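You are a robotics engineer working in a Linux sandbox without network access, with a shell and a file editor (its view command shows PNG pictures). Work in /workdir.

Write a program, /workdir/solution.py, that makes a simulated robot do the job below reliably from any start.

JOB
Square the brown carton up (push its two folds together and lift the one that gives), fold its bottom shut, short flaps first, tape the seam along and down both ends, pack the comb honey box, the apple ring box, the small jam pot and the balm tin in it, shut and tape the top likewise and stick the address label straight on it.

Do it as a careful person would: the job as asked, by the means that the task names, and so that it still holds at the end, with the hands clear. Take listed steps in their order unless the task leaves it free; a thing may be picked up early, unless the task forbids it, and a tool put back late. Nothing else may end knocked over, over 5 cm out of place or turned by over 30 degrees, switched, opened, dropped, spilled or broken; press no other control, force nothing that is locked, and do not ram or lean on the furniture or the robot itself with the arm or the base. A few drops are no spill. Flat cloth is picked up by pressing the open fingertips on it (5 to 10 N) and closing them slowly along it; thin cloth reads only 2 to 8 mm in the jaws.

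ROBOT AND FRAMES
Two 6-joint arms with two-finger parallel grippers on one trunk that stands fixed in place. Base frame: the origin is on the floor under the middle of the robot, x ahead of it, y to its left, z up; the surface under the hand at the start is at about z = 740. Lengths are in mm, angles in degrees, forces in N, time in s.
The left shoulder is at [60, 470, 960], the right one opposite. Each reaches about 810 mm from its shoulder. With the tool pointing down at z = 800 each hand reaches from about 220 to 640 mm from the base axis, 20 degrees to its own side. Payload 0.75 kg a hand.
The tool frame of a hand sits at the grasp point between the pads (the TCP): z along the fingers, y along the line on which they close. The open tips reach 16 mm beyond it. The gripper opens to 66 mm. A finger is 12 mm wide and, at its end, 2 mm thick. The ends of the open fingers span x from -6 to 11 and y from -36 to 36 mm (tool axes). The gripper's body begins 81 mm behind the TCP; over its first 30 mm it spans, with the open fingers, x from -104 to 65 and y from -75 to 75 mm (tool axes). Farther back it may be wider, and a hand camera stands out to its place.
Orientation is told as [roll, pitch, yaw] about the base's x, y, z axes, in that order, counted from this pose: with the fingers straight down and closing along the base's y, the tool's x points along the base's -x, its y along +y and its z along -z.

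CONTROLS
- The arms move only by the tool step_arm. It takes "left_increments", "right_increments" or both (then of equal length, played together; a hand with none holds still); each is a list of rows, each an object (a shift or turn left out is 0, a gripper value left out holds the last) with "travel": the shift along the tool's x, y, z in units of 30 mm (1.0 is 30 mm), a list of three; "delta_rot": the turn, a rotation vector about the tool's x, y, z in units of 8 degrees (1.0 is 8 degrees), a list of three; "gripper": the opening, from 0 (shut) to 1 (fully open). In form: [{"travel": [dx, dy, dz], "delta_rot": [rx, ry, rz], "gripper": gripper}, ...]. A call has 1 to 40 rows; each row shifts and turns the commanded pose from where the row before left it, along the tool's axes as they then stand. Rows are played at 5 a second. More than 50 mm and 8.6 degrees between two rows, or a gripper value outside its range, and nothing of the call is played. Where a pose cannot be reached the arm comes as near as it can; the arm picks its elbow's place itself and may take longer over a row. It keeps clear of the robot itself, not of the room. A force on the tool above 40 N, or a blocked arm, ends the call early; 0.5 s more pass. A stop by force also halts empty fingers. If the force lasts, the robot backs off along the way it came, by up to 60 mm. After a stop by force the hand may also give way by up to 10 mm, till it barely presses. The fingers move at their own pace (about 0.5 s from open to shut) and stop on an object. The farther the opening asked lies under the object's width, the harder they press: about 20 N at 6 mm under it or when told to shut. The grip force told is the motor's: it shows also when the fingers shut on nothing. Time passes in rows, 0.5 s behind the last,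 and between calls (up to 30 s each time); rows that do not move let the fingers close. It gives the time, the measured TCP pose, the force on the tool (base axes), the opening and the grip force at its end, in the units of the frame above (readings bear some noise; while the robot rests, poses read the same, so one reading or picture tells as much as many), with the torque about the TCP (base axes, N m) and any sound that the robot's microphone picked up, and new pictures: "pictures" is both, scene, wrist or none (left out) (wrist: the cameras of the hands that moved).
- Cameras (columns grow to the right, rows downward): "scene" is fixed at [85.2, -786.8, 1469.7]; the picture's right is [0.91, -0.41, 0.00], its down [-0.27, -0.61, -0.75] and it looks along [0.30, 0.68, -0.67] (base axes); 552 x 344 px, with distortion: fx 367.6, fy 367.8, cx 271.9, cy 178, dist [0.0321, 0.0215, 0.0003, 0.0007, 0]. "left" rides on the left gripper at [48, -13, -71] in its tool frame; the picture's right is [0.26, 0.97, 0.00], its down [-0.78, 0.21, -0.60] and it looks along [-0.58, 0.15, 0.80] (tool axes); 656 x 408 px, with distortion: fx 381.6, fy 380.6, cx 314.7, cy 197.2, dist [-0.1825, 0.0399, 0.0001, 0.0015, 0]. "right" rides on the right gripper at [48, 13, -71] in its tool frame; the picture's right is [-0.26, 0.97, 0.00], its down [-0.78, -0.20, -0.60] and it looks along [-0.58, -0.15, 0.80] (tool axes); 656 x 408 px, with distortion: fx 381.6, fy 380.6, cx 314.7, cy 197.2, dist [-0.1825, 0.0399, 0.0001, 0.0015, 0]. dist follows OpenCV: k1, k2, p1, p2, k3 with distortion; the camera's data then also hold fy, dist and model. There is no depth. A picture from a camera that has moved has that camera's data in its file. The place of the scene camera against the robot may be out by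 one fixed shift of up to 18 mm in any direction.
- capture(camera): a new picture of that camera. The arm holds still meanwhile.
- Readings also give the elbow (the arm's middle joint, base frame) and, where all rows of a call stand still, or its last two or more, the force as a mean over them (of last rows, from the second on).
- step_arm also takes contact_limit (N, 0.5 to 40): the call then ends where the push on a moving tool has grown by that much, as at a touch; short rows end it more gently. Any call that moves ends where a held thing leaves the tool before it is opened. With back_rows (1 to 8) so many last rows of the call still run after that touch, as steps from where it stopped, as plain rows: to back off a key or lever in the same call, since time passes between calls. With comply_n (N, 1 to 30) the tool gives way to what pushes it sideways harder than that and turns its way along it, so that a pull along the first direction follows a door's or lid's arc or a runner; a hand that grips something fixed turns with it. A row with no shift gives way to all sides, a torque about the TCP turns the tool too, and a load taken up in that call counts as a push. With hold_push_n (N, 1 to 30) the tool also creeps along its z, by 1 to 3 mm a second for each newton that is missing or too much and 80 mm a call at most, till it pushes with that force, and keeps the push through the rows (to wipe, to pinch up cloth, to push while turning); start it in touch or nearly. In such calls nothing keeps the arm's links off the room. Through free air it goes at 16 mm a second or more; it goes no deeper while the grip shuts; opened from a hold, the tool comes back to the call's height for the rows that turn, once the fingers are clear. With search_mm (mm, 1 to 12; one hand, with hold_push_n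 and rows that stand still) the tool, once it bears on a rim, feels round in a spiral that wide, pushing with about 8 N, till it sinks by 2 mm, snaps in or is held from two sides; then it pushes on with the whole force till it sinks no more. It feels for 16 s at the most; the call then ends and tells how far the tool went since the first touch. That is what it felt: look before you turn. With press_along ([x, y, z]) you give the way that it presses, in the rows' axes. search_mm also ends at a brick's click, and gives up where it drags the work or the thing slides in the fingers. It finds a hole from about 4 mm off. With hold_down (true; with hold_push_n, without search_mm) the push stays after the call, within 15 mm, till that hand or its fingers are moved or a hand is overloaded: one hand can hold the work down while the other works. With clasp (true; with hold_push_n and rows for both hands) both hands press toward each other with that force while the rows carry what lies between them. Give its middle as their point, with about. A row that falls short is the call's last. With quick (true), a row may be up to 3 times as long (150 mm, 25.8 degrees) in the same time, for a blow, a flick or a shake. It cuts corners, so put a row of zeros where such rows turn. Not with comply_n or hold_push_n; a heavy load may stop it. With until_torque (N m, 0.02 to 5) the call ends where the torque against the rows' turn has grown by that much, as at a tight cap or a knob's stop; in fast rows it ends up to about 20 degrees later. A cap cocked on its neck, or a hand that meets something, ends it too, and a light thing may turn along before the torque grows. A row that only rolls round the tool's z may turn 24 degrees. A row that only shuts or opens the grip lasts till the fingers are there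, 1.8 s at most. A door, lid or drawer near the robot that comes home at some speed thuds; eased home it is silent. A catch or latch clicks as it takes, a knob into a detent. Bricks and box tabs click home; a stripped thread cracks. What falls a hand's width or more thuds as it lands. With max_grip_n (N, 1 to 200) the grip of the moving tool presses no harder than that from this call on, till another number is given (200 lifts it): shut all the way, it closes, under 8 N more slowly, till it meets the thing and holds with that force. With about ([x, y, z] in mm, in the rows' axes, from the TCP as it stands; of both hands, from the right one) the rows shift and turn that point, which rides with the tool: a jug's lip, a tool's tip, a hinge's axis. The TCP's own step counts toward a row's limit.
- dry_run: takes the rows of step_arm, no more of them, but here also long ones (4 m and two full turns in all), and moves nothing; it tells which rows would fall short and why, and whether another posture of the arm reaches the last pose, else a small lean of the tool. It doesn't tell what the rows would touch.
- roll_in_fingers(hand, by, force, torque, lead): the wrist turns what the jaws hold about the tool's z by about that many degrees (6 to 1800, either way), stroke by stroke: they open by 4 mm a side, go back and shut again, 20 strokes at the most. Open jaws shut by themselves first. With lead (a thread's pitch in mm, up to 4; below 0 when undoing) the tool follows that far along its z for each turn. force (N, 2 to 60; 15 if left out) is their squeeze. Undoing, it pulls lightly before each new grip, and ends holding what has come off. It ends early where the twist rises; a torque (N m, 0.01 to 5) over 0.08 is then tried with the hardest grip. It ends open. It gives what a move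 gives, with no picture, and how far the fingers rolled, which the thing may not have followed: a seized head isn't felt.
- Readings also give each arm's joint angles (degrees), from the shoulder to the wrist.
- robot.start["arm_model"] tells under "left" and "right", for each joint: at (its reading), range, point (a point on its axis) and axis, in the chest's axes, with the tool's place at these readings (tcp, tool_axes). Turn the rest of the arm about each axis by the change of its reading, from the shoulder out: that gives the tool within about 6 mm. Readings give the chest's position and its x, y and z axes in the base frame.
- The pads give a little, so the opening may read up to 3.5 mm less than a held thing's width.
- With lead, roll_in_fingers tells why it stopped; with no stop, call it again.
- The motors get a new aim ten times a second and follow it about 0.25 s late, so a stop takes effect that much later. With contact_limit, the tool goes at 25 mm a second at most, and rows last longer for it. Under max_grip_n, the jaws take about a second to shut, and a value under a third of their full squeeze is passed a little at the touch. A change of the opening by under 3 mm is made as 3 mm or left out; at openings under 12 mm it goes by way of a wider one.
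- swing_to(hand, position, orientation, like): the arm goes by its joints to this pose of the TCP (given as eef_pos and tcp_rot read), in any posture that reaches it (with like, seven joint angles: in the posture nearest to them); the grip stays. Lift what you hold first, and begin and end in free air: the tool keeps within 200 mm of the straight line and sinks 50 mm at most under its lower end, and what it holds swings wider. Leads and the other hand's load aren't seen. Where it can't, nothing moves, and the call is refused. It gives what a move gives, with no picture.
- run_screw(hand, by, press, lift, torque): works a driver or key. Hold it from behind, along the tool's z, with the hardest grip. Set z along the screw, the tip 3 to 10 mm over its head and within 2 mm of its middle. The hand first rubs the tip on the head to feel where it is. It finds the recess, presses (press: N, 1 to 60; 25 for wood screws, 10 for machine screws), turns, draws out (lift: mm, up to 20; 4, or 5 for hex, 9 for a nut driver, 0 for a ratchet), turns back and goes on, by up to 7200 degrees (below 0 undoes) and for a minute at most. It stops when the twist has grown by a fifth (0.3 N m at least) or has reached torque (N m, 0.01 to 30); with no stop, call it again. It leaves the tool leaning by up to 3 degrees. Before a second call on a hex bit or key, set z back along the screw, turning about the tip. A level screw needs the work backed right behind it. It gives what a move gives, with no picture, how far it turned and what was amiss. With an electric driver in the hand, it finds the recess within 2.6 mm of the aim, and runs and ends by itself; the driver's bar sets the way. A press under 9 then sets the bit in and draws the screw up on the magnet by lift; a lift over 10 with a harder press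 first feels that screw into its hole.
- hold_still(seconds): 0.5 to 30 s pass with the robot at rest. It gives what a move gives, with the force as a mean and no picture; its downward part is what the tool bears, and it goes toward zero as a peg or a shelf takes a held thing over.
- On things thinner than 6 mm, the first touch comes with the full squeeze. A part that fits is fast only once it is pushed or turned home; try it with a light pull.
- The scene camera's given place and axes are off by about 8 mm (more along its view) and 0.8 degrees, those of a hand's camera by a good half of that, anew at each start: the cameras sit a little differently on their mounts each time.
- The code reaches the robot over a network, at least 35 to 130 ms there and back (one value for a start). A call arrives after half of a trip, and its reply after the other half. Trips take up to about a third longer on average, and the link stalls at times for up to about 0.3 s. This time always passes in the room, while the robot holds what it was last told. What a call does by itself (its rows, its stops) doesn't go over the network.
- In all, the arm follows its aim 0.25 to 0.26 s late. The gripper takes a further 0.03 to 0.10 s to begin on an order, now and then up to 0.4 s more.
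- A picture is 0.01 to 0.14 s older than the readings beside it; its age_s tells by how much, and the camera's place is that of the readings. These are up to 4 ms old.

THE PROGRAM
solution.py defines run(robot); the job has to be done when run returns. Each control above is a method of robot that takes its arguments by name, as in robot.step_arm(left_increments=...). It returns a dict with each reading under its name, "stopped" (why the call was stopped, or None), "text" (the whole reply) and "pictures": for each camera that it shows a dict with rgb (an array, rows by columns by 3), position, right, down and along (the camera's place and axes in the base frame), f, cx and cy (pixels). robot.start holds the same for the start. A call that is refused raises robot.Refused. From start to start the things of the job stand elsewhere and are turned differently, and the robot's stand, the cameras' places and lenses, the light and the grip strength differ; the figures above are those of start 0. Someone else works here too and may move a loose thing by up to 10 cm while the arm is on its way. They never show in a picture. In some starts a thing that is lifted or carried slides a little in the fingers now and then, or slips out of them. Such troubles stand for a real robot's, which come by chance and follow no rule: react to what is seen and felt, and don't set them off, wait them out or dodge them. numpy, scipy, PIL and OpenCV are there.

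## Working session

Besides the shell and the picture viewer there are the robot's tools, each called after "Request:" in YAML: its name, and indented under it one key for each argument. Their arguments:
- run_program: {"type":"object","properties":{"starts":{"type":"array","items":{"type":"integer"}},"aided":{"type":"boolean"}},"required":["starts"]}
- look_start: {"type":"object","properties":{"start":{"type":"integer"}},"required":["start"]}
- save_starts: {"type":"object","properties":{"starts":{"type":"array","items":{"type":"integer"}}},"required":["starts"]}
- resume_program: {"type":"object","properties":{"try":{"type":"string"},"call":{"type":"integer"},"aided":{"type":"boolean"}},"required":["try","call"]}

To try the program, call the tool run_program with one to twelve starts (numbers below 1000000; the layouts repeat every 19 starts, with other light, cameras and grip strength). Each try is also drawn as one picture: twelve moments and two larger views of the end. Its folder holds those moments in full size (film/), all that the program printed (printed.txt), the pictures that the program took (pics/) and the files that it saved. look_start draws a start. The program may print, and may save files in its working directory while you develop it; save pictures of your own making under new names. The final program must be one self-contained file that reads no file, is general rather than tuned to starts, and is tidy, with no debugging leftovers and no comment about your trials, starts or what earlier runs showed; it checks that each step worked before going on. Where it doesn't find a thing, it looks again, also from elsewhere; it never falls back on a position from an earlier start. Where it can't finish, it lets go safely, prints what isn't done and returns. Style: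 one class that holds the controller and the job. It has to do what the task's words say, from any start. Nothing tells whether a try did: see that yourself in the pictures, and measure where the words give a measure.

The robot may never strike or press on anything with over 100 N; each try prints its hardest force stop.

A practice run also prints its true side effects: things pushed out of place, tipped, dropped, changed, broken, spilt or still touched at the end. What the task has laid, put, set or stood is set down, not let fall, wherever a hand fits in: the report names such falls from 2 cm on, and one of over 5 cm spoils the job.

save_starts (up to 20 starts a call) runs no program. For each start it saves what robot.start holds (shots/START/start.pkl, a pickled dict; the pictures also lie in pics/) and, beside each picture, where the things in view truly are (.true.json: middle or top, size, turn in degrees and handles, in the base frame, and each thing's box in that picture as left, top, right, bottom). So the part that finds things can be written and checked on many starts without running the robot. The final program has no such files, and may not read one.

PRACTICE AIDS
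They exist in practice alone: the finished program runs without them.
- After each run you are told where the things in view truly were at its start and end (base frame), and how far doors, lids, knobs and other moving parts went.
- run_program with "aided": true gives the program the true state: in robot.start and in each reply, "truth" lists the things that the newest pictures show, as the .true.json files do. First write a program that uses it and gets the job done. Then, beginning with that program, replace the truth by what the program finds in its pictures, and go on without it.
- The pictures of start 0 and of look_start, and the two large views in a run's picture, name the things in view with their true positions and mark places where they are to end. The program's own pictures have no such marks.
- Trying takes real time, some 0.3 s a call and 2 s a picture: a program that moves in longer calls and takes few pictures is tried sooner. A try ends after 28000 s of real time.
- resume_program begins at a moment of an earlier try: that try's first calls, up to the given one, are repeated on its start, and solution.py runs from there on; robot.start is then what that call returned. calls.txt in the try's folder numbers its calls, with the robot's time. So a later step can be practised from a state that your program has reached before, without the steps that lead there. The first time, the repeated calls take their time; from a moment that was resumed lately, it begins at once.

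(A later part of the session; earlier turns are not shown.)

```bash
cd /workdir/dev; cat mk.py; echo ------; cat flow.py; echo ------; cat e49.py; echo -----; cat e33.py; echo ----; cat ed.py; echo ----; cat mon.py
```

```text
import sys, pickle, base64, glob
core = ''.join(open(f).read() for f in sorted(glob.glob('/workdir/src/*.py')))
open('/workdir/dev/core.py', 'w').write(core)
if len(sys.argv) == 1: sys.exit()
if sys.argv[1] == 'final':
    open('/workdir/solution.py', 'w').write(core); sys.exit()
src = core + open('/workdir/dev/devkit.py').read() + '\n' + ''.join(open(f).read() for f in sys.argv[1].split(','))
states = {}
for r, name in zip(sys.argv[2::2], sys.argv[3::2]):
    d = sorted(glob.glob(f'/workdir/runs/{r}'))[0]; m = pickle.load(open(d + '/log.pkl', 'rb'))['marks'][name]
    print(d, 'call', pickle.loads(m)['_n']); states[int(d.split('start')[-1].split('_')[0])] = base64.b64encode(m).decode()
if states: src += '\nSTATE = %r.get(startno())\n' % states
compile(src, 's', 'exec')
open('/workdir/solution.py', 'w').write(src)
------
"""whole flow on the kinematic mock, per layout"""
import os; os.environ['OMP_NUM_THREADS'] = '1'
from mock import *
from multiprocessing import Pool
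class Flow(Mock):
    def __init__(s, k):
        super().__init__(); s.jump = False; s.in_hand = None; s.places = {}; s.out = []; L = LAY[k]; s.mount = load('054_start18')['mount']
        s.goal = {h: vec(*SURVEY[h][-1]) for h in HANDS}; s.table = np.float32([[215, -830], [900, -830], [900, 420], [215, 420]])
        for n in [n for n in PATTERNS if n != 'gun handle']:
            t = L.get({'tape gun': 'red tape gun', 'label feeder': 'address label'}.get(n, n))
            if t is None: t = dict(centre=[450, -620, 0], yaw=0) if n == 'tape gun' else dict(centre=[740, -280, 0], yaw=-90)
            p = np.r_[t['centre'][:2], t['yaw'] + 90 * (n in ('label feeder', 'leaflet'))]; s.note(n, p - 107 * turn(Z, p[2])[:, 0] * (n == 'leaflet'))
        s.note_carton(s.lying(*L['brown carton']['centre'][:2], L['brown carton']['yaw'], 2)); s.gun_home = None
    def look(s, *a): return []
    def shot(s, n): return None
    def sight(s, name, shots, near=None): return 1, s.places[name].copy()
    def drag(s, n, p, d, *a, **k): r = super().drag(n, p, d, *a, **k); s.out.append(f"drag:{n}{d.round()}{np.round(a)}{'' if r else 'NO'}"); return r
    def opening(s, h): return max(2.5, super().opening(h))
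    def fit_gun(s, shots): return GUN_GRIP
    def roll(s, *a, **k): super().roll(*a, **k); return ['rip'] * 3 + ['snap'] * (a[-1][0] < -100)
    def feel_down(s, *h):
        r = s.rehearsal; s.rehearsal = True; o = super().feel_down(*h); s.rehearsal = r; return o
    def fit_carton(s, shots, guess): return 999, 999, guess
    def nudge(s, *a):
        if not s.rehearsal: s.out.append('nudge')
        super().nudge(*a)
    def slide_gun(s, p):
        if np.abs(s.places['tape gun'] - p).max() > 12: s.out.append(f'slide{p.round().astype(int)}')
        return super().slide_gun(p)
    def pose(s, h): return s.goal_pose(h)
    def has(s, *a): return True
    def keeps(s, *a): return True
    def tape_signs(s, shots): return np.ones(16)
    def find_things(s): return True
    def label_on_carton(s, shots): return 1, 0
    def view(s, h, *a):
        r = super().view(h, *a)
        if not r: s.out.append(f'noview:{h}')
        return r
    def grip(s, h, o, **k): return super().grip(h, 22 if o == 0 and sys._getframe(1).f_code.co_name == 'grip_gun' else o, **k)
    def best_style(s, action, *c, **k):
        r = super().best_style(action, *c, **k)
        if r[0] < 3 and sys._getframe(1).f_code.co_name == 'perform': s.out.append(f'{action.__name__}={r[0]:.0f}')
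        return r
def one(k):
    cv2.setNumThreads(1); s = Flow(k); t = time.process_time()
    for n in ['square_carton', 'shut_and_tape_bottom', 'turn_carton_over', 'pack_goods', 'shut_and_tape_top', 'put_gun_back', 'label_carton'][:int(os.environ.get('N', 7))]:
        try: getattr(s, n)()
        except RuntimeError as e: s.out.append(f'FAIL {n} {e} {[f.name for f in traceback.extract_tb(e.__traceback__)][2:5]}'); break
        w = ' '.join(x for x in s.worst().split() if int(x.split('=')[-1].split('@')[0]) < -1) if False else s.worst2()
        if w: s.out.append(f'[{n}: {w}]')
    return f'{k}: ' + ' '.join(s.out) + f' {time.process_time() - t:.0f}s'
def worst2(s):
    import re
    return ' '.join(f'{a.strip()}={b}@{c}' for a, b, c in re.findall(r'([^=]+)=(-?\d+)@(\S+)', s.worst()) if int(b) < -4 * ('apart' in a) and not any(x in c for x in ('pick', 'take_', '_gun', 'set_down', 'drag', 'still')))
Flow.worst2 = worst2
if __name__ == '__main__':
    for o in Pool(2).imap(one, [int(a) for a in sys.argv[1:]] or range(19)): print(o, flush=True)
------
def exp(s):
    setup(s, False); steps(s, last='shut_and_tape_bottom')
-----
def exp(s):
    setup(s, False); steps(s); s.let_go()
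----
def sub(p, *pairs):
    p = '/workdir/src/' + p; s = open(p).read()
    for a, b in zip(pairs[::2], pairs[1::2]):
        assert a in s, (p, a); s = s.replace(a, b)
    open(p, 'w').write(s)
def cut(p, a, b, new):
    p = '/workdir/src/' + p; s = open(p).read(); i = s.index(a); j = s.index(b, i + 1) if b else len(s)
    open(p, 'w').write(s[:i] + new + s[j:])
----
def tape_signs(s, shots):
    r = np.ones(16) if fake() else CartonJob.tape_signs(s, shots); print('  tape', ' '.join('-' if np.isnan(x) else f'{100 * x:.0f}' for x in r)); return r
def label_on_carton(s, shots):
    r = (1, 0) if fake() else CartonJob.label_on_carton(s, shots); t = s.T.get('address label'); m, R = tcarton(s)[:2]
    print('  label', np.round(r, 2), 'true', t and ((s.true(t['centre']) - m) @ R).round(), t and wrap(t['yaw'] + s.gyaw - np.degrees(np.arctan2(R[1, 0], R[0, 0])), 90), t and t['tilt']); return r
def still_there(s, name, hand):
    if fake(): return True
    r = CartonJob.still_there(s, name, hand)
    if not r: print(f'  #{s.robot.n} not there:', name)
    return r
def gun_in_hand(s):
    if fake(): return
    s.look('scene', 'right'); t = s.T['red tape gun']; p, R = s.pose('right'); G = R @ GUN_GRIP[1].T
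    print('  gun in hand', (GUN_GRIP[0] + (s.true(t['centre']) - p) @ G).round(), (GUN_GRIP[0] + (s.true(t['handles'][0]) - p) @ G).round(), 'g', s.opening('right'), 'old' * (t['_n'] != s.robot.n))
def take_gun(s):
    r = CartonJob.take_gun(s)
    if r: gun_in_hand(s)
    return r
def put_gun_down(s): gun_in_hand(s); CartonJob.put_gun_down(s)
def deckof(s):
    m, R = tcarton(s)[:2]; u = R[:, 0]; return m + 51 * Z, np.column_stack([u, np.cross(Z, u), Z])
def truegun(s):
    from scipy.optimize import least_squares
    t = s.T['red tape gun']; c = s.true(t['centre']); h = s.true(t['handles'][0]); tp, tR = s.pose('right'); G0 = tR @ s.in_hand[1].T
    def f(r):
        G = turn(r, 1) @ G0
        return np.r_[c + G @ vec(-94, -17, 0) - h, 1.5 * (np.degrees(np.arccos(np.clip(G[2, 2], -1, 1))) - t['tilt']), .1 * r]
    return c, turn(least_squares(f, np.zeros(3)).x, 1) @ G0
def aim_gun(s):
    if fake(): s.fit_gun = lambda shots: GUN_GRIP
    s.fits = []; r = CartonJob.aim_gun(s)
    if fake(): del s.fit_gun
    elif r and 'red tape gun' in s.T:
        c, G = truegun(s); o, D = deckof(s); p, R = s.pose('right'); o2, D2 = s.deck(0 * Z, np.eye(3))[:2]
        print(f'  #{s.robot.n} aim', (s.in_hand[0] - GUN_GRIP[0]).round(), turn_vector(s.in_hand[1] @ GUN_GRIP[1].T).round(), 'seen', ((p + R @ ((ROLLER - s.in_hand[0]) @ s.in_hand[1]) - o2) @ D2).round(), 'true', ((c + G @ ROLLER - o) @ D).round(), s.carton.flaps[0].round())
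    else: print(f'  #{s.robot.n} aim', r, s.fits)
    return r
def stand_up(s):
    CartonJob.stand_up(s); print(f'  #{s.robot.n} stood g', s.opening('right'))
def roll(s, *spots, **k):
    if s.rehearsal: return CartonJob.roll(s, *spots, **k)
    r = CartonJob.roll(s, *spots, **k)
    if fake(): return ['rip'] * 3 + ['snap'] * (spots[-1][0] < -100)
    (p, R), (p0, R0) = s.pose('right'), s.goal_pose('right'); a = (ROLLER - s.in_hand[0]) @ s.in_hand[1]
    s.lags = getattr(s, 'lags', '') + ' ' + ','.join(f'{x:.0f}' for x in (p + R @ a - p0 - R0 @ a) @ s.deck(Z, np.eye(3))[1]) + ''.join(x[0] for x in r).replace('s', 'S')
    if spots[-1][1] >= 130: print('  lags', s.lags); s.lags = ''
    return r
def stow(s, name, *a):
    r = CartonJob.stow(s, name, *a)
    if not fake(): s.look('scene', 'right'); t = s.T[name]; m, R = tcarton(s)[:2]; print(f'  #{s.robot.n} stowed', name, r, ((s.true(t['centre']) - m) @ R).round(), 'tilt', t['tilt'])
    return r
def drag(s, name, spot, shift, spin=0, **k): r = CartonJob.drag(s, name, spot, shift, spin, **k); print(f'  #{s.robot.n} drag', name, spot.round(), shift.round(), round(spin), r, 'from', s.carton.middle[:2].round(), round(s.carton_yaw())); return r
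def carry(s, name, plan): print(f'  #{s.robot.n} carry', name, round(plan[0]), plan[1:]); return CartonJob.carry(s, name, plan)
def keeps(s, hand, name):
    if name == 'tape gun' and not fake() and s.T['red tape gun']['_n'] == s.robot.n and s.pose('right')[0][2] < 900:
        t = s.T['red tape gun']; p, R = s.pose('right'); G = R @ GUN_GRIP[1].T; print('  keeps', *[(GUN_GRIP[0] + (s.true(x) - p) @ G).round() for x in (t['centre'], t['handles'][0])])
    r = CartonJob.keeps(s, hand, name)
    if not r: print(f'  #{s.robot.n} LOST', name)
    return r
for f in (keeps, aim_gun, stand_up, tape_signs, label_on_carton, still_there, take_gun, put_gun_down, roll, stow, drag, carry): setattr(Dev, f.__name__, f)
def marked(*names):
    for n in names:
        def f(s, *a, _n=n, _f=getattr(Dev, n), **k):
            r = _f(s, *a, **k)
            if not s.rehearsal: s.mark(next(_n + x for x in ('', '2', '3', '4', '5', '6', '7', '8', '9', 'x') if _n + x not in s.marks or x == 'x'))
            return r
        f.__name__ = n; setattr(Dev, n, f)
def setup(s, crutch=True):
    s.show = ''; s.quiet = True; s.crutch = crutch; marked('lay_gun_ready', 'open_up', 'set_upright', 'fold_flaps', 'aim_gun', 'run_tape', 'lay_down', 'pack_good', 'take_label')
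if fake():
    def grip(s, h, o, **k):
        f = traceback.extract_stack()[-2].name
        return CartonJob.grip(s, h, {'grip_gun': 22, 'pick': 50}.get(f, o) if o == 0 else o, **k)
    Dev.grip = grip; Dev.has = Dev.keeps = lambda *a: True
    Dev.opening = lambda s, h: max(2.5, CartonJob.opening(s, h))
    Dev.feel_down = lambda s, *h: [TABLE] * len(h)
```

```bash
cd /workdir; cat src/a_head.py src/b_motion.py
```

```text
"""Square a carton up, tape its bottom, pack it, tape its top and label it.

Lengths are in mm and angles in degrees. Poses are true poses in the base frame: the errors of the joint
readings and of the camera mounts are measured on the flat carton first and taken out from then on.
"""
import copy
import itertools
import re
from types import SimpleNamespace

import cv2
import numpy as np
from scipy.spatial.transform import Rotation

HANDS = ('left', 'right')
X, Y, Z = np.eye(3)
TABLE, OPEN, STAND_EDGE = 740., 66., 172.
WORK_PLACE, WORK_YAW = (375., -203.), -69.
LYING_PLACES, LYING_YAW = ((405., -213.), (405., -240.), (380., -250.), (425., -240.)), -80.
LENGTH, WIDTH, FLAP, CARD = 240., 170., 85., 4.
SPRUNG, SHUT = (52, 88, 52, 88), (90, 90, 90, 90)
LEFT_SKEWS, RIGHT_SKEWS = (-12, -17, -7, -22, -27, 7, 12, 17, 22), (0, 6, -6, 12, -12, 18, -18)
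OPENING_STYLES = ((0, 15, -15, 30, -30), (0, 20, -20, 35, -35)) * 2
JOINT_RANGE = np.array([[-175, 175], [-104, 70], [2, 178], [-175, 175], [-105, 126], [-175, 175]])
SURVEY = {
    'left': [(39, 21, 55, 11, 113, 28), (40, 10, 89, 18, 94, 23), (23, 47, 66, 79, 89, 50), (35, -7, 129, 95, 52, 33),
             (71, 18, 94, -15, 22, 146), (69, 22, 78, -18, 66, -21), (48, 15, 94, 5, 30, -105), (29, 33, 78, 45, 59, -151),
             (43, 19, 68, 37, 85, 87), (23, 22, 63, 34, 79, 83), (9, 11, 77, 29, 82, 82), (16, -12, 104, 32, 88, 82)],
    'right': [(24, 7, 76, 13, 113, 12), (-5, 3, 92, -11, 105, -19), (-50, 8, 128, 55, 96, 49), (13, 24, 88, 33, 80, 124),
              (40, -3, 106, 2, 91, 9), (-2, 26, 86, 25, 103, -68), (27, 2, 111, 5, 55, -143), (-42, -12, 138, 32, 73, -136),
              (-46, -6, 97, 22, 108, 44), (-38, 22, 60, 26, 112, 44), (-10, 18, 66, 27, 113, 41), (16, 31, 39, 16, 107, 32)]}
REST = {'left': (45, -5, 90, 0, 80, 0), 'right': (20, -12, 92, 0, 85, 0)}
JOINT_WEIGHT = np.array([1, 1, .8, .4, .5, .25])
GRIPPER_BALLS = [(0, -54, -94, 25), (0, 54, -94, 25), (0, 0, -105, 34), (40, 0, -95, 28), (-80, 0, -106, 29),
                 (-42, 0, -118, 26), (0, 0, -150, 38), (0, 0, -200, 42)]
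STAND = [((-300, 150), (-620, 620), (700, 805)), ((-160, -40), (-60, 60), (800, 1800)),
         ((15, 105), (425, 515), (800, 990)), ((15, 105), (-515, -425), (800, 990))]
TOOL_DOWN = np.diag([-1., 1., -1.])
TOOL_IN_WRIST = np.array([[0, 0, 1.], [0, 1, 0], [-1, 0, 0]])
GOODS = {'comb honey box': (85, 56, 30), 'apple ring box': (88, 52, 36), 'small jam pot': (48, 48, 39), 'balm tin': (54, 54, 26)}
LABEL, LABEL_TOP = (114., 76.), 815.
COLOURS = {
    'pale': lambda tone: ramp(np.abs(tone.warm + .01), .11, .06) * ramp(np.abs(tone.green), .06, .03) * ramp(tone.light, 115, 155),
    'white': lambda tone: COLOURS['pale'](tone) * ramp(tone.light, 140, 180),
    'grey': lambda tone: ramp(np.abs(tone.warm + .04), .13, .08) * ramp(tone.light, 165, 130),
    'tinted': lambda tone: 1 - COLOURS['white'](tone),
    'yellow': lambda tone: ramp(tone.warm, .04, .12) * ramp(tone.green, .02, .045),
    'green': lambda tone: ramp(tone.green, .04, .09) * ramp(tone.warm, .2, .12),
    'blue': lambda tone: ramp(tone.warm, -.16, -.24),
    'red': lambda tone: ramp(tone.green, -.06, -.14),
    'orange': lambda tone: ramp(tone.warm, .3, .4) * ramp(tone.green, -.1, -.05),
    'table': lambda tone: ramp(tone.warm, -.04, -.09) * ramp(tone.warm, -.28, -.22) * ramp(np.abs(tone.green), .06, .03)}
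NEAR_AREA, FAR_AREA = ((480, -200), (300, 680)), ((660, -250), (180, 250))
PATTERNS = {
    'comb honey box': ([(30, 'pale', (0, 0, 26, 17), None), (30, 'yellow', (0, 0, 42.5, 28), (0, 0, 27, 18)),
                        (30, 'table', (0, 0, 58, 44), (0, 0, 43, 29))], (0, 180), NEAR_AREA),
    'apple ring box': ([(36, 'pale', (0, 0, 29, 17), None), (36, 'green', (0, 0, 44, 26), (0, 0, 30, 18)),
                        (36, 'table', (0, 0, 60, 42), (0, 0, 45, 27))], (0, 180), NEAR_AREA),
    'small jam pot': ([(39, 'pale', (0, 0, 19, 12), None), (39, 'yellow', (0, 0, 24, 24, 24), (0, 0, 19, 13)),
                       (39, 'table', (0, 0, 40, 40, 40), (0, 0, 25, 25, 25))], (0, 180), NEAR_AREA),
    'balm tin': ([(26, 'pale', (0, 0, 20, 13), None), (26, 'blue', (0, 0, 27, 27, 27), (0, 0, 21, 14)),
                  (26, 'table', (0, 0, 43, 43, 43), (0, 0, 28, 28, 28))], (0, 180), NEAR_AREA),
    'tape gun': ([(58, 'red', (37, 10, 37, 37, 37), None), (54, 'orange', (37, 10, 55, 55, 55), (37, 10, 39, 39, 39)),
                  (44, 'red', (-92, -17, 61, 13), None), (40, 'table', (-102, -17, 66, 30), (-92, -17, 62, 14))], (-180, 180), NEAR_AREA),
    'gun handle': ([(36, 'red', (-92, -17, 61, 13), None), (36, 'table', (-112, -17, 62, 36), (-92, -17, 66, 18))], (-180, 180), NEAR_AREA),
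    'label feeder': ([(75, 'white', (0, 0, 57, 38), None), (75, 'grey', (26, 0, 52, 56), (0, 0, 58, 39)),
                      (75, 'tinted', (0, 0, 65, 46), (0, 0, 57, 38))], (-88, 90), NEAR_AREA),
    'leaflet': ([(12, 'white', (16, 0, 16, 205), None), (12, 'table', (-16, 0, 16, 205), None),
                 (12, 'table', (5, 0, 20, 245), (5, 0, 21, 213))], (-56, 60), FAR_AREA)}
ROLLER, PRESS_SWAY = np.array([141.5, -50.5, 0]), -6.
GUN_BALLS = [(38, 33, 0, 38), (14, 12, 0, 38), (62, 12, 0, 38), (38, -18, 0, 38), (92, -22, 0, 35), (120, -38, 0, 32), (141, -50, 0, 28),
             (-70, -17, 0, 20), (-105, -17, 0, 20), (-140, -17, 0, 20)]
GUN_HANGING, TURNING_PLACE = [(0, 0, 70, 30), (0, 0, 165, 70), (0, 0, 230, 65)], (400., -610.)
GUN_TAPE = [np.array([(x + radius * np.cos(angle), y + radius * np.sin(angle), z) for x, y, radius in discs
                      for angle in np.arange(16) * np.pi / 8 for z in (-24, 24)])
            for discs in ([(38, 10, 53.5)], [(86, 28, 1), (141.5, -50.5, 12.5)])]
GUN_GRIP = np.array([-51.5, -17, -5]), TOOL_DOWN @ Rotation.from_euler('y', -36, degrees=True).as_matrix()


def vec(*values):
    return np.array(values, float)


def unit(v):
    return np.asarray(v, float) / np.linalg.norm(v)


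def cos(degrees):
    return np.cos(np.radians(degrees))


def sin(degrees):
    return np.sin(np.radians(degrees))


def turn(axis, degrees):
    """Rotation matrix about a unit axis."""
    return cv2.Rodrigues(np.asarray(axis, float) * np.radians(degrees))[0]


def turn_vector(rotation):
    return np.degrees(Rotation.from_matrix(rotation).as_rotvec())


def frame(z, x=None, y=None):
    """Axes with the given z and an x or y as near to the given one as can be."""
    z = unit(z)
    y = unit(np.cross(z, np.cross(y, z) if x is None else x))
    return np.column_stack([np.cross(y, z), y, z])


def wrap(degrees, period=360.):
    return (degrees + period / 2) % period - period / 2


def shoulder(hand):
    return vec(60, 470 if hand == 'left' else -470, 960)


def elbow(hand, q):
    return shoulder(hand) + turn(Z, q[0] * (-1 if hand == 'left' else 1)) @ turn(Y, q[1]) @ vec(59.5, 0, 300)


def forward(hand, q):
    """Tool position and axes for six joint angles."""
    side = -1 if hand == 'left' else 1
    lower = turn(Z, side * q[0]) @ turn(Y, q[1] + q[2] - 90)
    wrist = lower @ turn(X, side * q[3]) @ turn(Y, q[4]) @ turn(X, side * q[5])
    return elbow(hand, q) + 300 * lower[:, 0] + 200 * wrist[:, 0], wrist @ TOOL_IN_WRIST


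def inverse(hand, position, axes, like=None):
    """Joint angles for a tool pose, in the posture nearest to like; None beyond reach."""
    side = -1 if hand == 'left' else 1
    wrist = position - 200 * axes[:, 2] - shoulder(hand)
    out, span, upper = np.hypot(*wrist[:2]), np.linalg.norm(wrist), np.hypot(59.5, 300)
    if not 50 < span < upper + 299:
        return None
    heading = np.degrees(np.arctan2(wrist[1], wrist[0]))
    lean = np.arctan2(out, wrist[2]) - np.arccos((upper ** 2 + span ** 2 - 300 ** 2) / (2 * upper * span))
    dip = np.degrees(np.arctan2(upper * np.cos(lean) - wrist[2], out - upper * np.sin(lean)))
    lift = np.degrees(lean - np.arctan2(59.5, 300))
    m = (turn(Z, heading) @ turn(Y, dip)).T @ axes @ TOOL_IN_WRIST.T
    roll, bend, spin = np.degrees([np.arctan2(m[1, 0], -m[2, 0]), np.arccos(np.clip(m[0, 0], -1, 1)),
                                   np.arctan2(m[0, 1], m[0, 2])])
    arm = side * heading, lift, dip + 90 - lift
    postures = [vec(*arm, side * roll, bend, side * spin),
                vec(*arm, wrap(side * roll + 180), -bend, wrap(side * spin + 180))]
    return postures[0] if like is None else min(postures, key=lambda q: np.abs(q - like).sum())


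def joint_margin(q):
    return -np.inf if q is None else np.minimum(q - JOINT_RANGE[:, 0], JOINT_RANGE[:, 1] - q).min()


def ramp(value, none, full):
    """From 0 to 1 as the value goes from none to full."""
    return np.clip((value - none) / (full - none), 0, 1)


def beyond(points, x, y, half_length, half_width, rounding=0.):
    """How far points lie outside a flat box with round corners; below zero inside it."""
    over = np.abs(points - (x, y)) - (half_length - rounding, half_width - rounding)
    return np.linalg.norm(np.maximum(over, 0), axis=-1) + np.minimum(over.max(axis=-1), 0) - rounding


def block(xs, ys, zs):
    """The corners of a box."""
    return np.array([(x, y, z) for x in xs for y in ys for z in zs], float)


def blend(first, second, share):
    """Axes that lie part of the way between two others."""
    return first @ turn(turn_vector(first.T @ second), share)


def pointing(heading, pitch, roll=0.):
    """Tool axes that point along a heading and dip by pitch; without roll the jaws lie level and the camera hangs below."""
    return turn(Z, heading) @ turn(Y, pitch) @ TOOL_IN_WRIST @ turn(Z, roll)


def ski(point, normal, heading, opening, overlap):
    """The pose that lays the fingers' flat side on a point, facing against normal, with the ends overlap past it."""
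    along = turn(Z, heading) @ X
    axes = frame(along - Z * (along @ normal) / normal[2], x=-normal) @ turn(Y, 11.5)
    return tip(point, axes, opening, (8 + .2 * overlap, 0, 17 - overlap))


def tip(point, axes, opening=None, at=(3, 0, 17)):
    """The pose that puts a spot of the tool, by default the fingers' ends, at a point."""
    return point - axes @ vec(*at), axes, opening


class CartonJob:
    """The controller of both arms and the job that they do."""

    def __init__(self, robot):
        self.robot = robot
        self.reading = dict(robot.start)
        self.offset = {hand: np.zeros(6) for hand in HANDS}
        self.mount_error = {name: np.zeros(6) for name in HANDS + ('scene',)}
        self.balance = {name: np.ones(3) for name in self.mount_error}
        self.stand = self.boxes([block(*part) for part in STAND])
        self.load = {hand: [] for hand in HANDS}
        self.sounds, self.misses = [], []
        self.mount, self.things, self.places = {}, {}, {}
        self.carton = self.table = self.gun_home = self.label_grip = self.in_hand = self.style = self.rehearsal = None
        self.aim, self.goal, self.drift, self.trim = {}, {}, {}, {}
        for hand in HANDS:
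            self.restart_aim(hand)
            position, axes = self.read_pose(hand)
            picture = robot.start['pictures'][hand]
            self.mount[hand] = axes.T @ (picture['position'] - position), axes.T @ self.picture_axes(picture)

    # ---------------------------------------------------------------- moving the arms

    def read_pose(self, hand):
        axes = Rotation.from_euler('xyz', self.reading[hand + '_tcp_rot'], degrees=True).as_matrix() @ TOOL_DOWN
        return vec(*self.reading[hand + '_eef_pos']), axes

    def read_joints(self, hand):
        rounded = vec(*self.reading[hand + '_joint angles'])[[0, 1, 3, 4, 5, 6]]
        fine = inverse(hand, *self.read_pose(hand), rounded)
        return rounded if fine is None or np.abs(fine - rounded).max() > .2 else (fine + rounded) / 2

    def pose(self, hand):
        """Where the tool truly is."""
        return forward(hand, self.read_joints(hand) + self.offset[hand])

    def goal_pose(self, hand):
        return forward(hand, self.goal[hand] + self.offset[hand])

    def force(self, hand):
        return vec(*self.reading[hand + '_ft_force'])

    def opening(self, hand):
        return self.reading[hand + '_grip_width']

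    def restart_aim(self, hand):
        """The robot's commanded pose is the measured one, as it is after a stop."""
        self.aim[hand] = self.read_pose(hand)
        self.goal[hand] = self.read_joints(hand)
        self.drift[hand] = np.zeros(6)
        self.trim[hand] = np.zeros(6)

    def anchor(self, hand):
        """Tell the arm to stay where it is."""
        self.restart_aim(hand)
        self.command(hand, *forward(hand, self.goal[hand] + self.lead(hand, self.goal[hand], 0)))

    def command(self, hand, position, axes):
        """Give an arm its commanded pose as an absolute one, so that it is known again after a stop."""
        angles = Rotation.from_matrix(axes @ TOOL_DOWN).as_euler('xyz', degrees=True)
        try:
            self.reading.update(self.robot.swing_to(hand=hand, position=position.tolist(), orientation=angles.tolist(),
                                                    like=self.reading[hand + '_joint angles']))
            self.aim[hand] = position, axes
        except self.robot.Refused:
            self.restart_aim(hand)

    def lead(self, hand, q, drift):
        """How far the command has to be ahead of the joints to make up for their sag and friction."""
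        position, axes = forward(hand, q)
        reach = np.hypot(*(position - 130 * axes[:, 2] - shoulder(hand))[:2])
        ahead = vec(.17, .2 + .0019 * reach, .42, .28, .26, .25) * drift - vec(0, .0026 * reach, .55, -.1, -.1, 0)
        if hand == 'right' and self.in_hand:
            weight = (30 * X - self.in_hand[0]) @ self.in_hand[1]
            heights = [(p + r @ weight)[2] for p, r in (forward(hand, q + nudge) for nudge in np.eye(6))]
            ahead += vec(0, .06, .05, .27, .2, .2) * (heights - (position + axes @ weight)[2])
        return ahead

    def play(self, tracks, pictures='none', **options):
        """Play rows of (joint goal, opening) for one or both hands, leading sag and friction. True if not stopped."""
        if self.rehearsal:
            return self.rehearse_rows(tracks)
        aims = {hand: [] for hand in tracks}
        for hand, track in tracks.items():
            goal, drift, trim = self.goal[hand], self.drift[hand], self.trim[hand]
            for q, opening in track:
                drift = np.clip(drift + (q - goal) / .25, -1, 1)
                trim = trim * np.exp(-np.abs(q - goal).max() / 25)
                goal = q
                aims[hand].append((*forward(hand, q + trim + self.lead(hand, q, drift)), opening, (goal, drift, trim)))
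        rows = []
        last = {hand: self.aim[hand] for hand in tracks}
        for step in zip(*aims.values()):
            step = dict(zip(aims, step))
            shift = {hand: step[hand][0] - last[hand][0] for hand in step}
            swing = {hand: turn_vector(last[hand][1].T @ step[hand][1]) for hand in step}
            parts = int(max(max(np.linalg.norm(shift[hand]) / 49, np.linalg.norm(swing[hand]) / 8.5) for hand in step)) + 1
            for _ in range(parts):
                rows.append({})
                for hand, (_, _, opening, state) in step.items():
                    position, axes = last[hand]
                    row = {'travel': (axes.T @ shift[hand] / parts / 30).tolist(), 'delta_rot': (swing[hand] / parts / 8).tolist()}
                    if opening is not None:
                        row['gripper'] = float(opening / OPEN)
                    last[hand] = position + shift[hand] / parts, axes @ turn(swing[hand], 1 / parts)
                    rows[-1][hand] = row, last[hand], state
        while rows:
            increments = {hand + '_increments': [row[hand][0] for row in rows[:40]] for hand in tracks}
            reply = self.robot.step_arm(pictures='none' if rows[40:] else pictures, **increments, **options)
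            self.reading.update(reply)
            self.sounds += re.findall('rip|snap', reply.get('heard') or '')
            slipped = re.search(r'row (\d+).*held thing', self.reading['stopped'] or '')
            if not slipped and (self.reading['stopped'] or 'out of reach' in self.reading['text']):
                for hand in HANDS if self.reading['stopped'] else tracks:
                    self.anchor(hand)
                return False
            played = max(1, min(int(slipped[1]) if slipped else 40, len(rows)))
            for hand in tracks:
                _, self.aim[hand], (self.goal[hand], self.drift[hand], self.trim[hand]) = rows[played - 1][hand]
            for hand in HANDS if slipped else ():
                self.command(hand, *self.aim[hand])
            rows = rows[played:]
        return True

    def eased(self, hand, track, rest):
        """A track that slows down before its end and then rests."""
        before, (last, opening) = track[-2][0] if len(track) > 1 else self.goal[hand], track[-1]
        return track[:-1] + [(before + share * (last - before), opening) for share in (.6, .88)] + track[-1:] * (1 + rest)

    def move(self, left=None, right=None, speed=150., spin=36., rest=0, **options):
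        """Move in straight lines through waypoints (position, axes[, opening]); both hands keep in step."""
        ways = {hand: way if isinstance(way, list) else [way] for hand, way in zip(HANDS, (left, right)) if way is not None}
        tracks = {hand: [] for hand in ways}
        here = {hand: self.goal_pose(hand) for hand in ways}
        for index in range(max(map(len, ways.values()))):
            legs = {}
            for hand, way in ways.items():
                position, axes, opening = (*way[min(index, len(way) - 1)], None)[:3]
                position = here[hand][0] if position is None else position
                axes = here[hand][1] if axes is None else axes
                legs[hand] = position - here[hand][0], turn_vector(here[hand][1].T @ axes), opening
            count = int(5 * max(max(np.linalg.norm(shift) / speed, np.linalg.norm(swing) / spin)
                                for shift, swing, _ in legs.values()) - 1e-6) + 1
            for hand, (shift, swing, opening) in legs.items():
                position, axes = here[hand]
                for share in np.arange(1, count + 1) / count:
                    here[hand] = position + share * shift, axes @ turn(swing, share)
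                    before = (tracks[hand][-1][0] if tracks[hand] else self.goal[hand]) + self.offset[hand]
                    q = inverse(hand, *here[hand], before)
                    if joint_margin(q) < 0 or np.abs(q - before).max() > 70:
                        raise RuntimeError(f'the {hand} arm cannot reach {here[hand][0].round()}')
                    tracks[hand].append((q - self.offset[hand], opening))
        return self.play({hand: self.eased(hand, track, rest) for hand, track in tracks.items()}, **options)

    def move_both(self, pairs, **options):
        return self.move(*map(list, zip(*pairs)), **options)

    def shift(self, hand, by, opening=None, **options):
        return self.move(**{hand: (self.goal_pose(hand)[0] + by, None, opening)}, **options)

    def grip(self, hand, opening, **options):
        return self.play({hand: [(self.goal[hand], opening)] * 5}, **options)

    def move_joints(self, left=None, right=None, opening=None, rest=0, speed=220., **options):
        """Move by the joints through lists of true joint angles."""
        ways = {hand: np.atleast_2d(way) - self.offset[hand] for hand, way in zip(HANDS, (left, right)) if way is not None}
        tracks = {hand: [] for hand in ways}
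        here = {hand: self.goal[hand] for hand in ways}
        for index in range(max(map(len, ways.values()))):
            legs = {hand: way[min(index, len(way) - 1)] - here[hand] for hand, way in ways.items()}
            count = 1
            for hand, leg in legs.items():
                poses = [forward(hand, here[hand] + leg * share) for share in np.linspace(0, 1, 11)]
                for (p0, r0), (p1, r1) in zip(poses, poses[1:]):
                    count = max(count, int(50 * np.linalg.norm(p1 - p0) / speed) + 1,
                                int(50 * np.linalg.norm(turn_vector(r0.T @ r1)) / 40) + 1, int(np.abs(leg).max() / 14) + 1)
            for hand, leg in legs.items():
                tracks[hand] += [(here[hand] + leg * share, opening) for share in np.arange(1, count + 1) / count]
                here[hand] = here[hand] + leg
        return self.play({hand: self.eased(hand, track, rest) for hand, track in tracks.items()}, **options)

    def feel_down(self, *hands):
        """Lower the finger ends in small steps till they rest on something. Gives the height at which each hand feels it."""
        def height(hand):
            position, axes = self.goal_pose(hand) if self.rehearsal else self.pose(hand)
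            return (position + block((-2, 8), vec(-1, 1) * (self.opening(hand) / 2 + 2), [17]) @ axes.T)[:, 2].min()

        if self.rehearsal:
            return [height(hand) - 9 for hand in hands]
        lags, free, going = dict.fromkeys(hands, 0.), {}, hands
        for _ in range(12):
            before = {hand: height(hand) for hand in going}
            if going:
                self.move(**{hand: (self.goal_pose(hand)[0] - 2.5 * Z, None) for hand in going}, rest=1)
            lags = {hand: lags[hand] + 2.5 - (before[hand] - height(hand)) for hand in going}
            going = [hand for hand in going if (lags[hand] < 3 or before[hand] - height(hand) > 1.2)
                     and self.force(hand)[2] < free.setdefault(hand, self.force(hand)[2]) + 11]
        return [height(hand) for hand in hands]

    def settle(self, *hands, tolerance=1.5):
        """Trim the commands till the tools rest within tolerance of their goals."""
        for _ in range(3):
            off = [hand for hand in hands if np.linalg.norm(self.pose(hand)[0] - self.goal_pose(hand)[0]) > tolerance]
            if not off or self.rehearsal:
                return
            for hand in off:
                error = self.goal[hand] - self.read_joints(hand)
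                error[np.abs(error) < vec(.08, .08, .1, .3, .3, .6)] = 0
                sliding = self.drift[hand] * np.sign(error) > .9
                self.trim[hand] = self.trim[hand] + .8 * error * sliding
                self.drift[hand] = np.where(error == 0, self.drift[hand], np.sign(error))
            self.play({hand: [(self.goal[hand], None)] * 3 for hand in off})
```

```bash
cd /workdir; cat dev/e50.py; echo ----; cat dev/try.sh; echo ---; cat src/m_job.py; echo ---; cat dev/t76.py; echo ---; cat dev/t91.py; ls runs | tail -25
```

```text
def R(s, *spots, **k):
    for spot in spots:
        try: r = CartonJob.roll(s, spot, speed=30, spin=15, **k)
        except RuntimeError: print('   ', spot, 'far'); continue
        if fake(): continue
        c, G = truegun(s); o, D = deckof(s); (p, Rr), (p0, R0) = s.pose('right'), s.goal_pose('right'); a = (ROLLER - s.in_hand[0]) @ s.in_hand[1]; g = (G.T @ D)[0]
        hl = (Rr @ s.in_hand[1].T).T @ D
        print('   ', spot, '->', ((c + G @ ROLLER - o) @ D).round().astype(int), f'l{np.degrees(np.arctan2(g[0], -g[2])):.0f} h{np.degrees(np.arctan2(hl[0, 0], -hl[0, 2])):.0f} g{s.opening("right")}', ((p + Rr @ a - p0 - R0 @ a) @ D).round().astype(int), 'F', (s.force('right') @ D).round().astype(int), 'c', ((o - s.deck(0 * Z, Z)[0]) @ D).round().astype(int), ''.join(x[0] for x in r).replace('s', 'S'))
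def tests(s):
    off = lambda: CartonJob.roll(s, (-128, -8, 34), (-146, -2, 34), speed=60)
    off(); print('  T1'); R(s, *[(a, -4, 38) for a in (-125, -118, -111, -104)], *[(-108, u, 40) for u in (-12, -20, -28, -36, -44)])
    off(); print('  T2'); R(s, (-120, -4, 22), (-113, -4, 22), (-113, -20, 22), (-113, -36, 22), (-106, -36, 22), (-106, -38, 26), (-106, -40, 30), (-106, -42, 34), (-106, -44, 38))
    off(); print('  T3'); R(s, (-113, -4, 22), (-113, -36, 22), (-113, -29, 26), (-113, -22, 31), (-114, -15, 36), (-114, -9, 40), (-114, -20, 40), (-114, -30, 40), (-114, -40, 40))
base_roll = Dev.roll
def roll2(s, *spots, **k):
    if not s.rehearsal and spots[0] == (-128, -8, 34) and s.carton.middle[2] < 830 and not getattr(s, 'tested', 0):
        s.tested = 1; print('  lags', s.lags); s.lags = ''; tests(s)
    return base_roll(s, *spots, **k)
Dev.roll = roll2
def exp(s):
    setup(s, False); steps(s); s.let_go()
----
#!/bin/bash
# try.sh eN.py run mark [-v]: build from a mark and dry-run offline
cd /workdir/dev; o=$(python3 mk.py $1 "$2" $3) || exit; echo $o; python3 fake.py "$2" ${o##* } $4 | grep -v '^$'
---

    # ---------------------------------------------------------------- the job

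    @staticmethod
    def insist(step, *arguments):
        """Repeat a step till it has worked."""
        if not any(step(*arguments) for _ in range(7)):
            raise RuntimeError(step.__name__.replace('_', ' ') + ' keeps failing')

    def find_things(self):
        """True once the cameras are placed and all things are found."""
        for hand in HANDS:
            self.anchor(hand)
        shots = self.survey()
        flat = self.calibrate(shots)
        if flat is not None:
            self.note_carton(self.lying(*flat, 2))
            self.table = self.find_table(shots)
            for name in ('leaflet', 'label feeder', 'tape gun', *reversed(GOODS)):
                self.search(name, shots)
        return flat is not None

    def square_carton(self):
        self.insist(self.find_things)
        self.insist(self.lay_gun_ready)
        self.insist(self.open_up)
        self.insist(self.set_upright)

    def shut_and_tape_bottom(self):
        self.close_end()

    def turn_carton_over(self):
        self.insist(self.lay_down)
        self.locate(*HANDS)
        self.insist(self.set_upright)

    def shut_and_tape_top(self):
        self.close_end()

    def put_gun_back(self):
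        self.insist(self.slide_gun, self.gun_home)

    def label_carton(self):
        self.insist(self.stick_label)

    def let_go(self):
        """Set down what the hands hold and take them away from everything."""
        for hand in HANDS:
            held = next((name for name in self.places if name not in self.things), None) if self.load[hand] else None
            try:
                if held in GOODS:
                    self.set_down(hand, held, self.places[held], self.style)
                elif held:
                    self.put_gun_down()
                self.grip(hand, OPEN, max_grip_n=200)
                self.park(hand)
            except (RuntimeError, self.robot.Refused) as trouble:
                print(f'The {hand} hand stays where it is: {trouble}')

    def run(self):
        steps = [self.square_carton, self.shut_and_tape_bottom, self.turn_carton_over, self.pack_goods,
                 self.shut_and_tape_top, self.put_gun_back, self.label_carton]
        try:
            while steps:
                steps[0]()
                steps.pop(0)
        except (RuntimeError, self.robot.Refused) as trouble:
            print(f'Stopped: {trouble}. Not done:', ', '.join(step.__name__.replace('_', ' ') for step in steps))
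        self.let_go()
---
from lib import *
# true roller path during taping, from the truth in each reply
from scipy.optimize import least_squares
for d in sorted(glob.glob('/workdir/runs/' + sys.argv[1])):
    D = pickle.load(open(d + '/log.pkl', 'rb')); o = ''
    for x in D['log']:
        T = x['T']; t = T.get('red tape gun'); r = x['rep']
        if not t or t['_n'] != x['n'] or 'right' not in x.get('tracks', []) or t['tilt'] < 70 or t['centre'][2] > 1075: continue
        a, b = T['left wall'], T['right wall']; u = unit(vec(*b['centre']) - a['centre']); org = (vec(*a['centre']) + b['centre']) / 2 + 51 * Z; Dk = np.column_stack([u, np.cross(Z, u), Z])
        c, h = [(vec(*p) - org) @ Dk for p in (t['centre'], t['handles'][0])]; lean = np.degrees(np.arctan2(c[0] - h[0], h[2] - c[2])) - np.degrees(np.arctan2(17, 94))
        G = turn(Y, -lean) @ frame(-Y, x=-Z); o += f" {(c + G @ ROLLER).round().astype(int)}l{lean:.0f}g{r['right_grip_width']}" + ''.join(w[0] for w in (r.get('heard') or '').split(', ') if w)
    print(d[-11:], re.sub(' +', ' ', o).replace('[ ', '['))
---
# wall views of unaided runs: python3 t91.py glob [all]
from lib import *
import os, json
ims = []
for d in sorted(glob.glob('/workdir/runs/' + sys.argv[1])):
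    P = sorted((int(f[:-4].split('_')[0]), f[:-4].split('_')[1]) for f in os.listdir(d + '/pics') if f.endswith('png')); V = []
    for (n, a), (m, b) in zip(P, P[1:]):
        if a == 'left' and b == 'right' and m == n + 1:
            J = [json.load(open(f'{d}/pics/{k:03d}_{c}.json')) for k, c in ((n, a), (m, b))]
            if all(abs(j['along'][2] + .42) < .13 for j in J) and J[0]['along'][1] < -.7 and J[1]['along'][1] > .7: V.append((n, J[0]['position'][2] > 985))
    print(d[-8:], V)
    if len(sys.argv) < 3: V = [[v for v in V if v[1] == b][-1] for b in (True, False) if any(v[1] == b for v in V)]
    for n, _ in V:
        for k, c in ((n, 'left'), (n + 1, 'right')):
            im = cv2.imread(f'{d}/pics/{k:03d}_{c}.png')[..., ::-1]; j = json.load(open(f'{d}/pics/{k:03d}_{c}.json'))
            up = np.degrees(np.arctan2(-j['right'][2], j['down'][2])); M = cv2.getRotationMatrix2D((315, 170), 180 + up if 0 else np.degrees(np.arctan2(j['right'][2], -j['down'][2])), 1); M[:, 2] += (160 - 315, 120 - 170)
            im = cv2.warpAffine(np.ascontiguousarray(im), M, (320, 240)); cv2.putText(im, f'{d[-3:]} {k} {c[0]}', (5, 18), 0, .6, (255, 255, 0), 2); ims.append(im)
save(tile(ims, 4))
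077_start132
077_start42
077_start52
077_start74
078_start133
078_start134
078_start135
078_start136
078_start137
078_start138
078_start139
078_start140
078_start141
078_start142
078_start143
078_start144
079_start133
079_start136
079_start137
079_start138
079_start139
079_start141
079_start142
079_start143
079_start144
```

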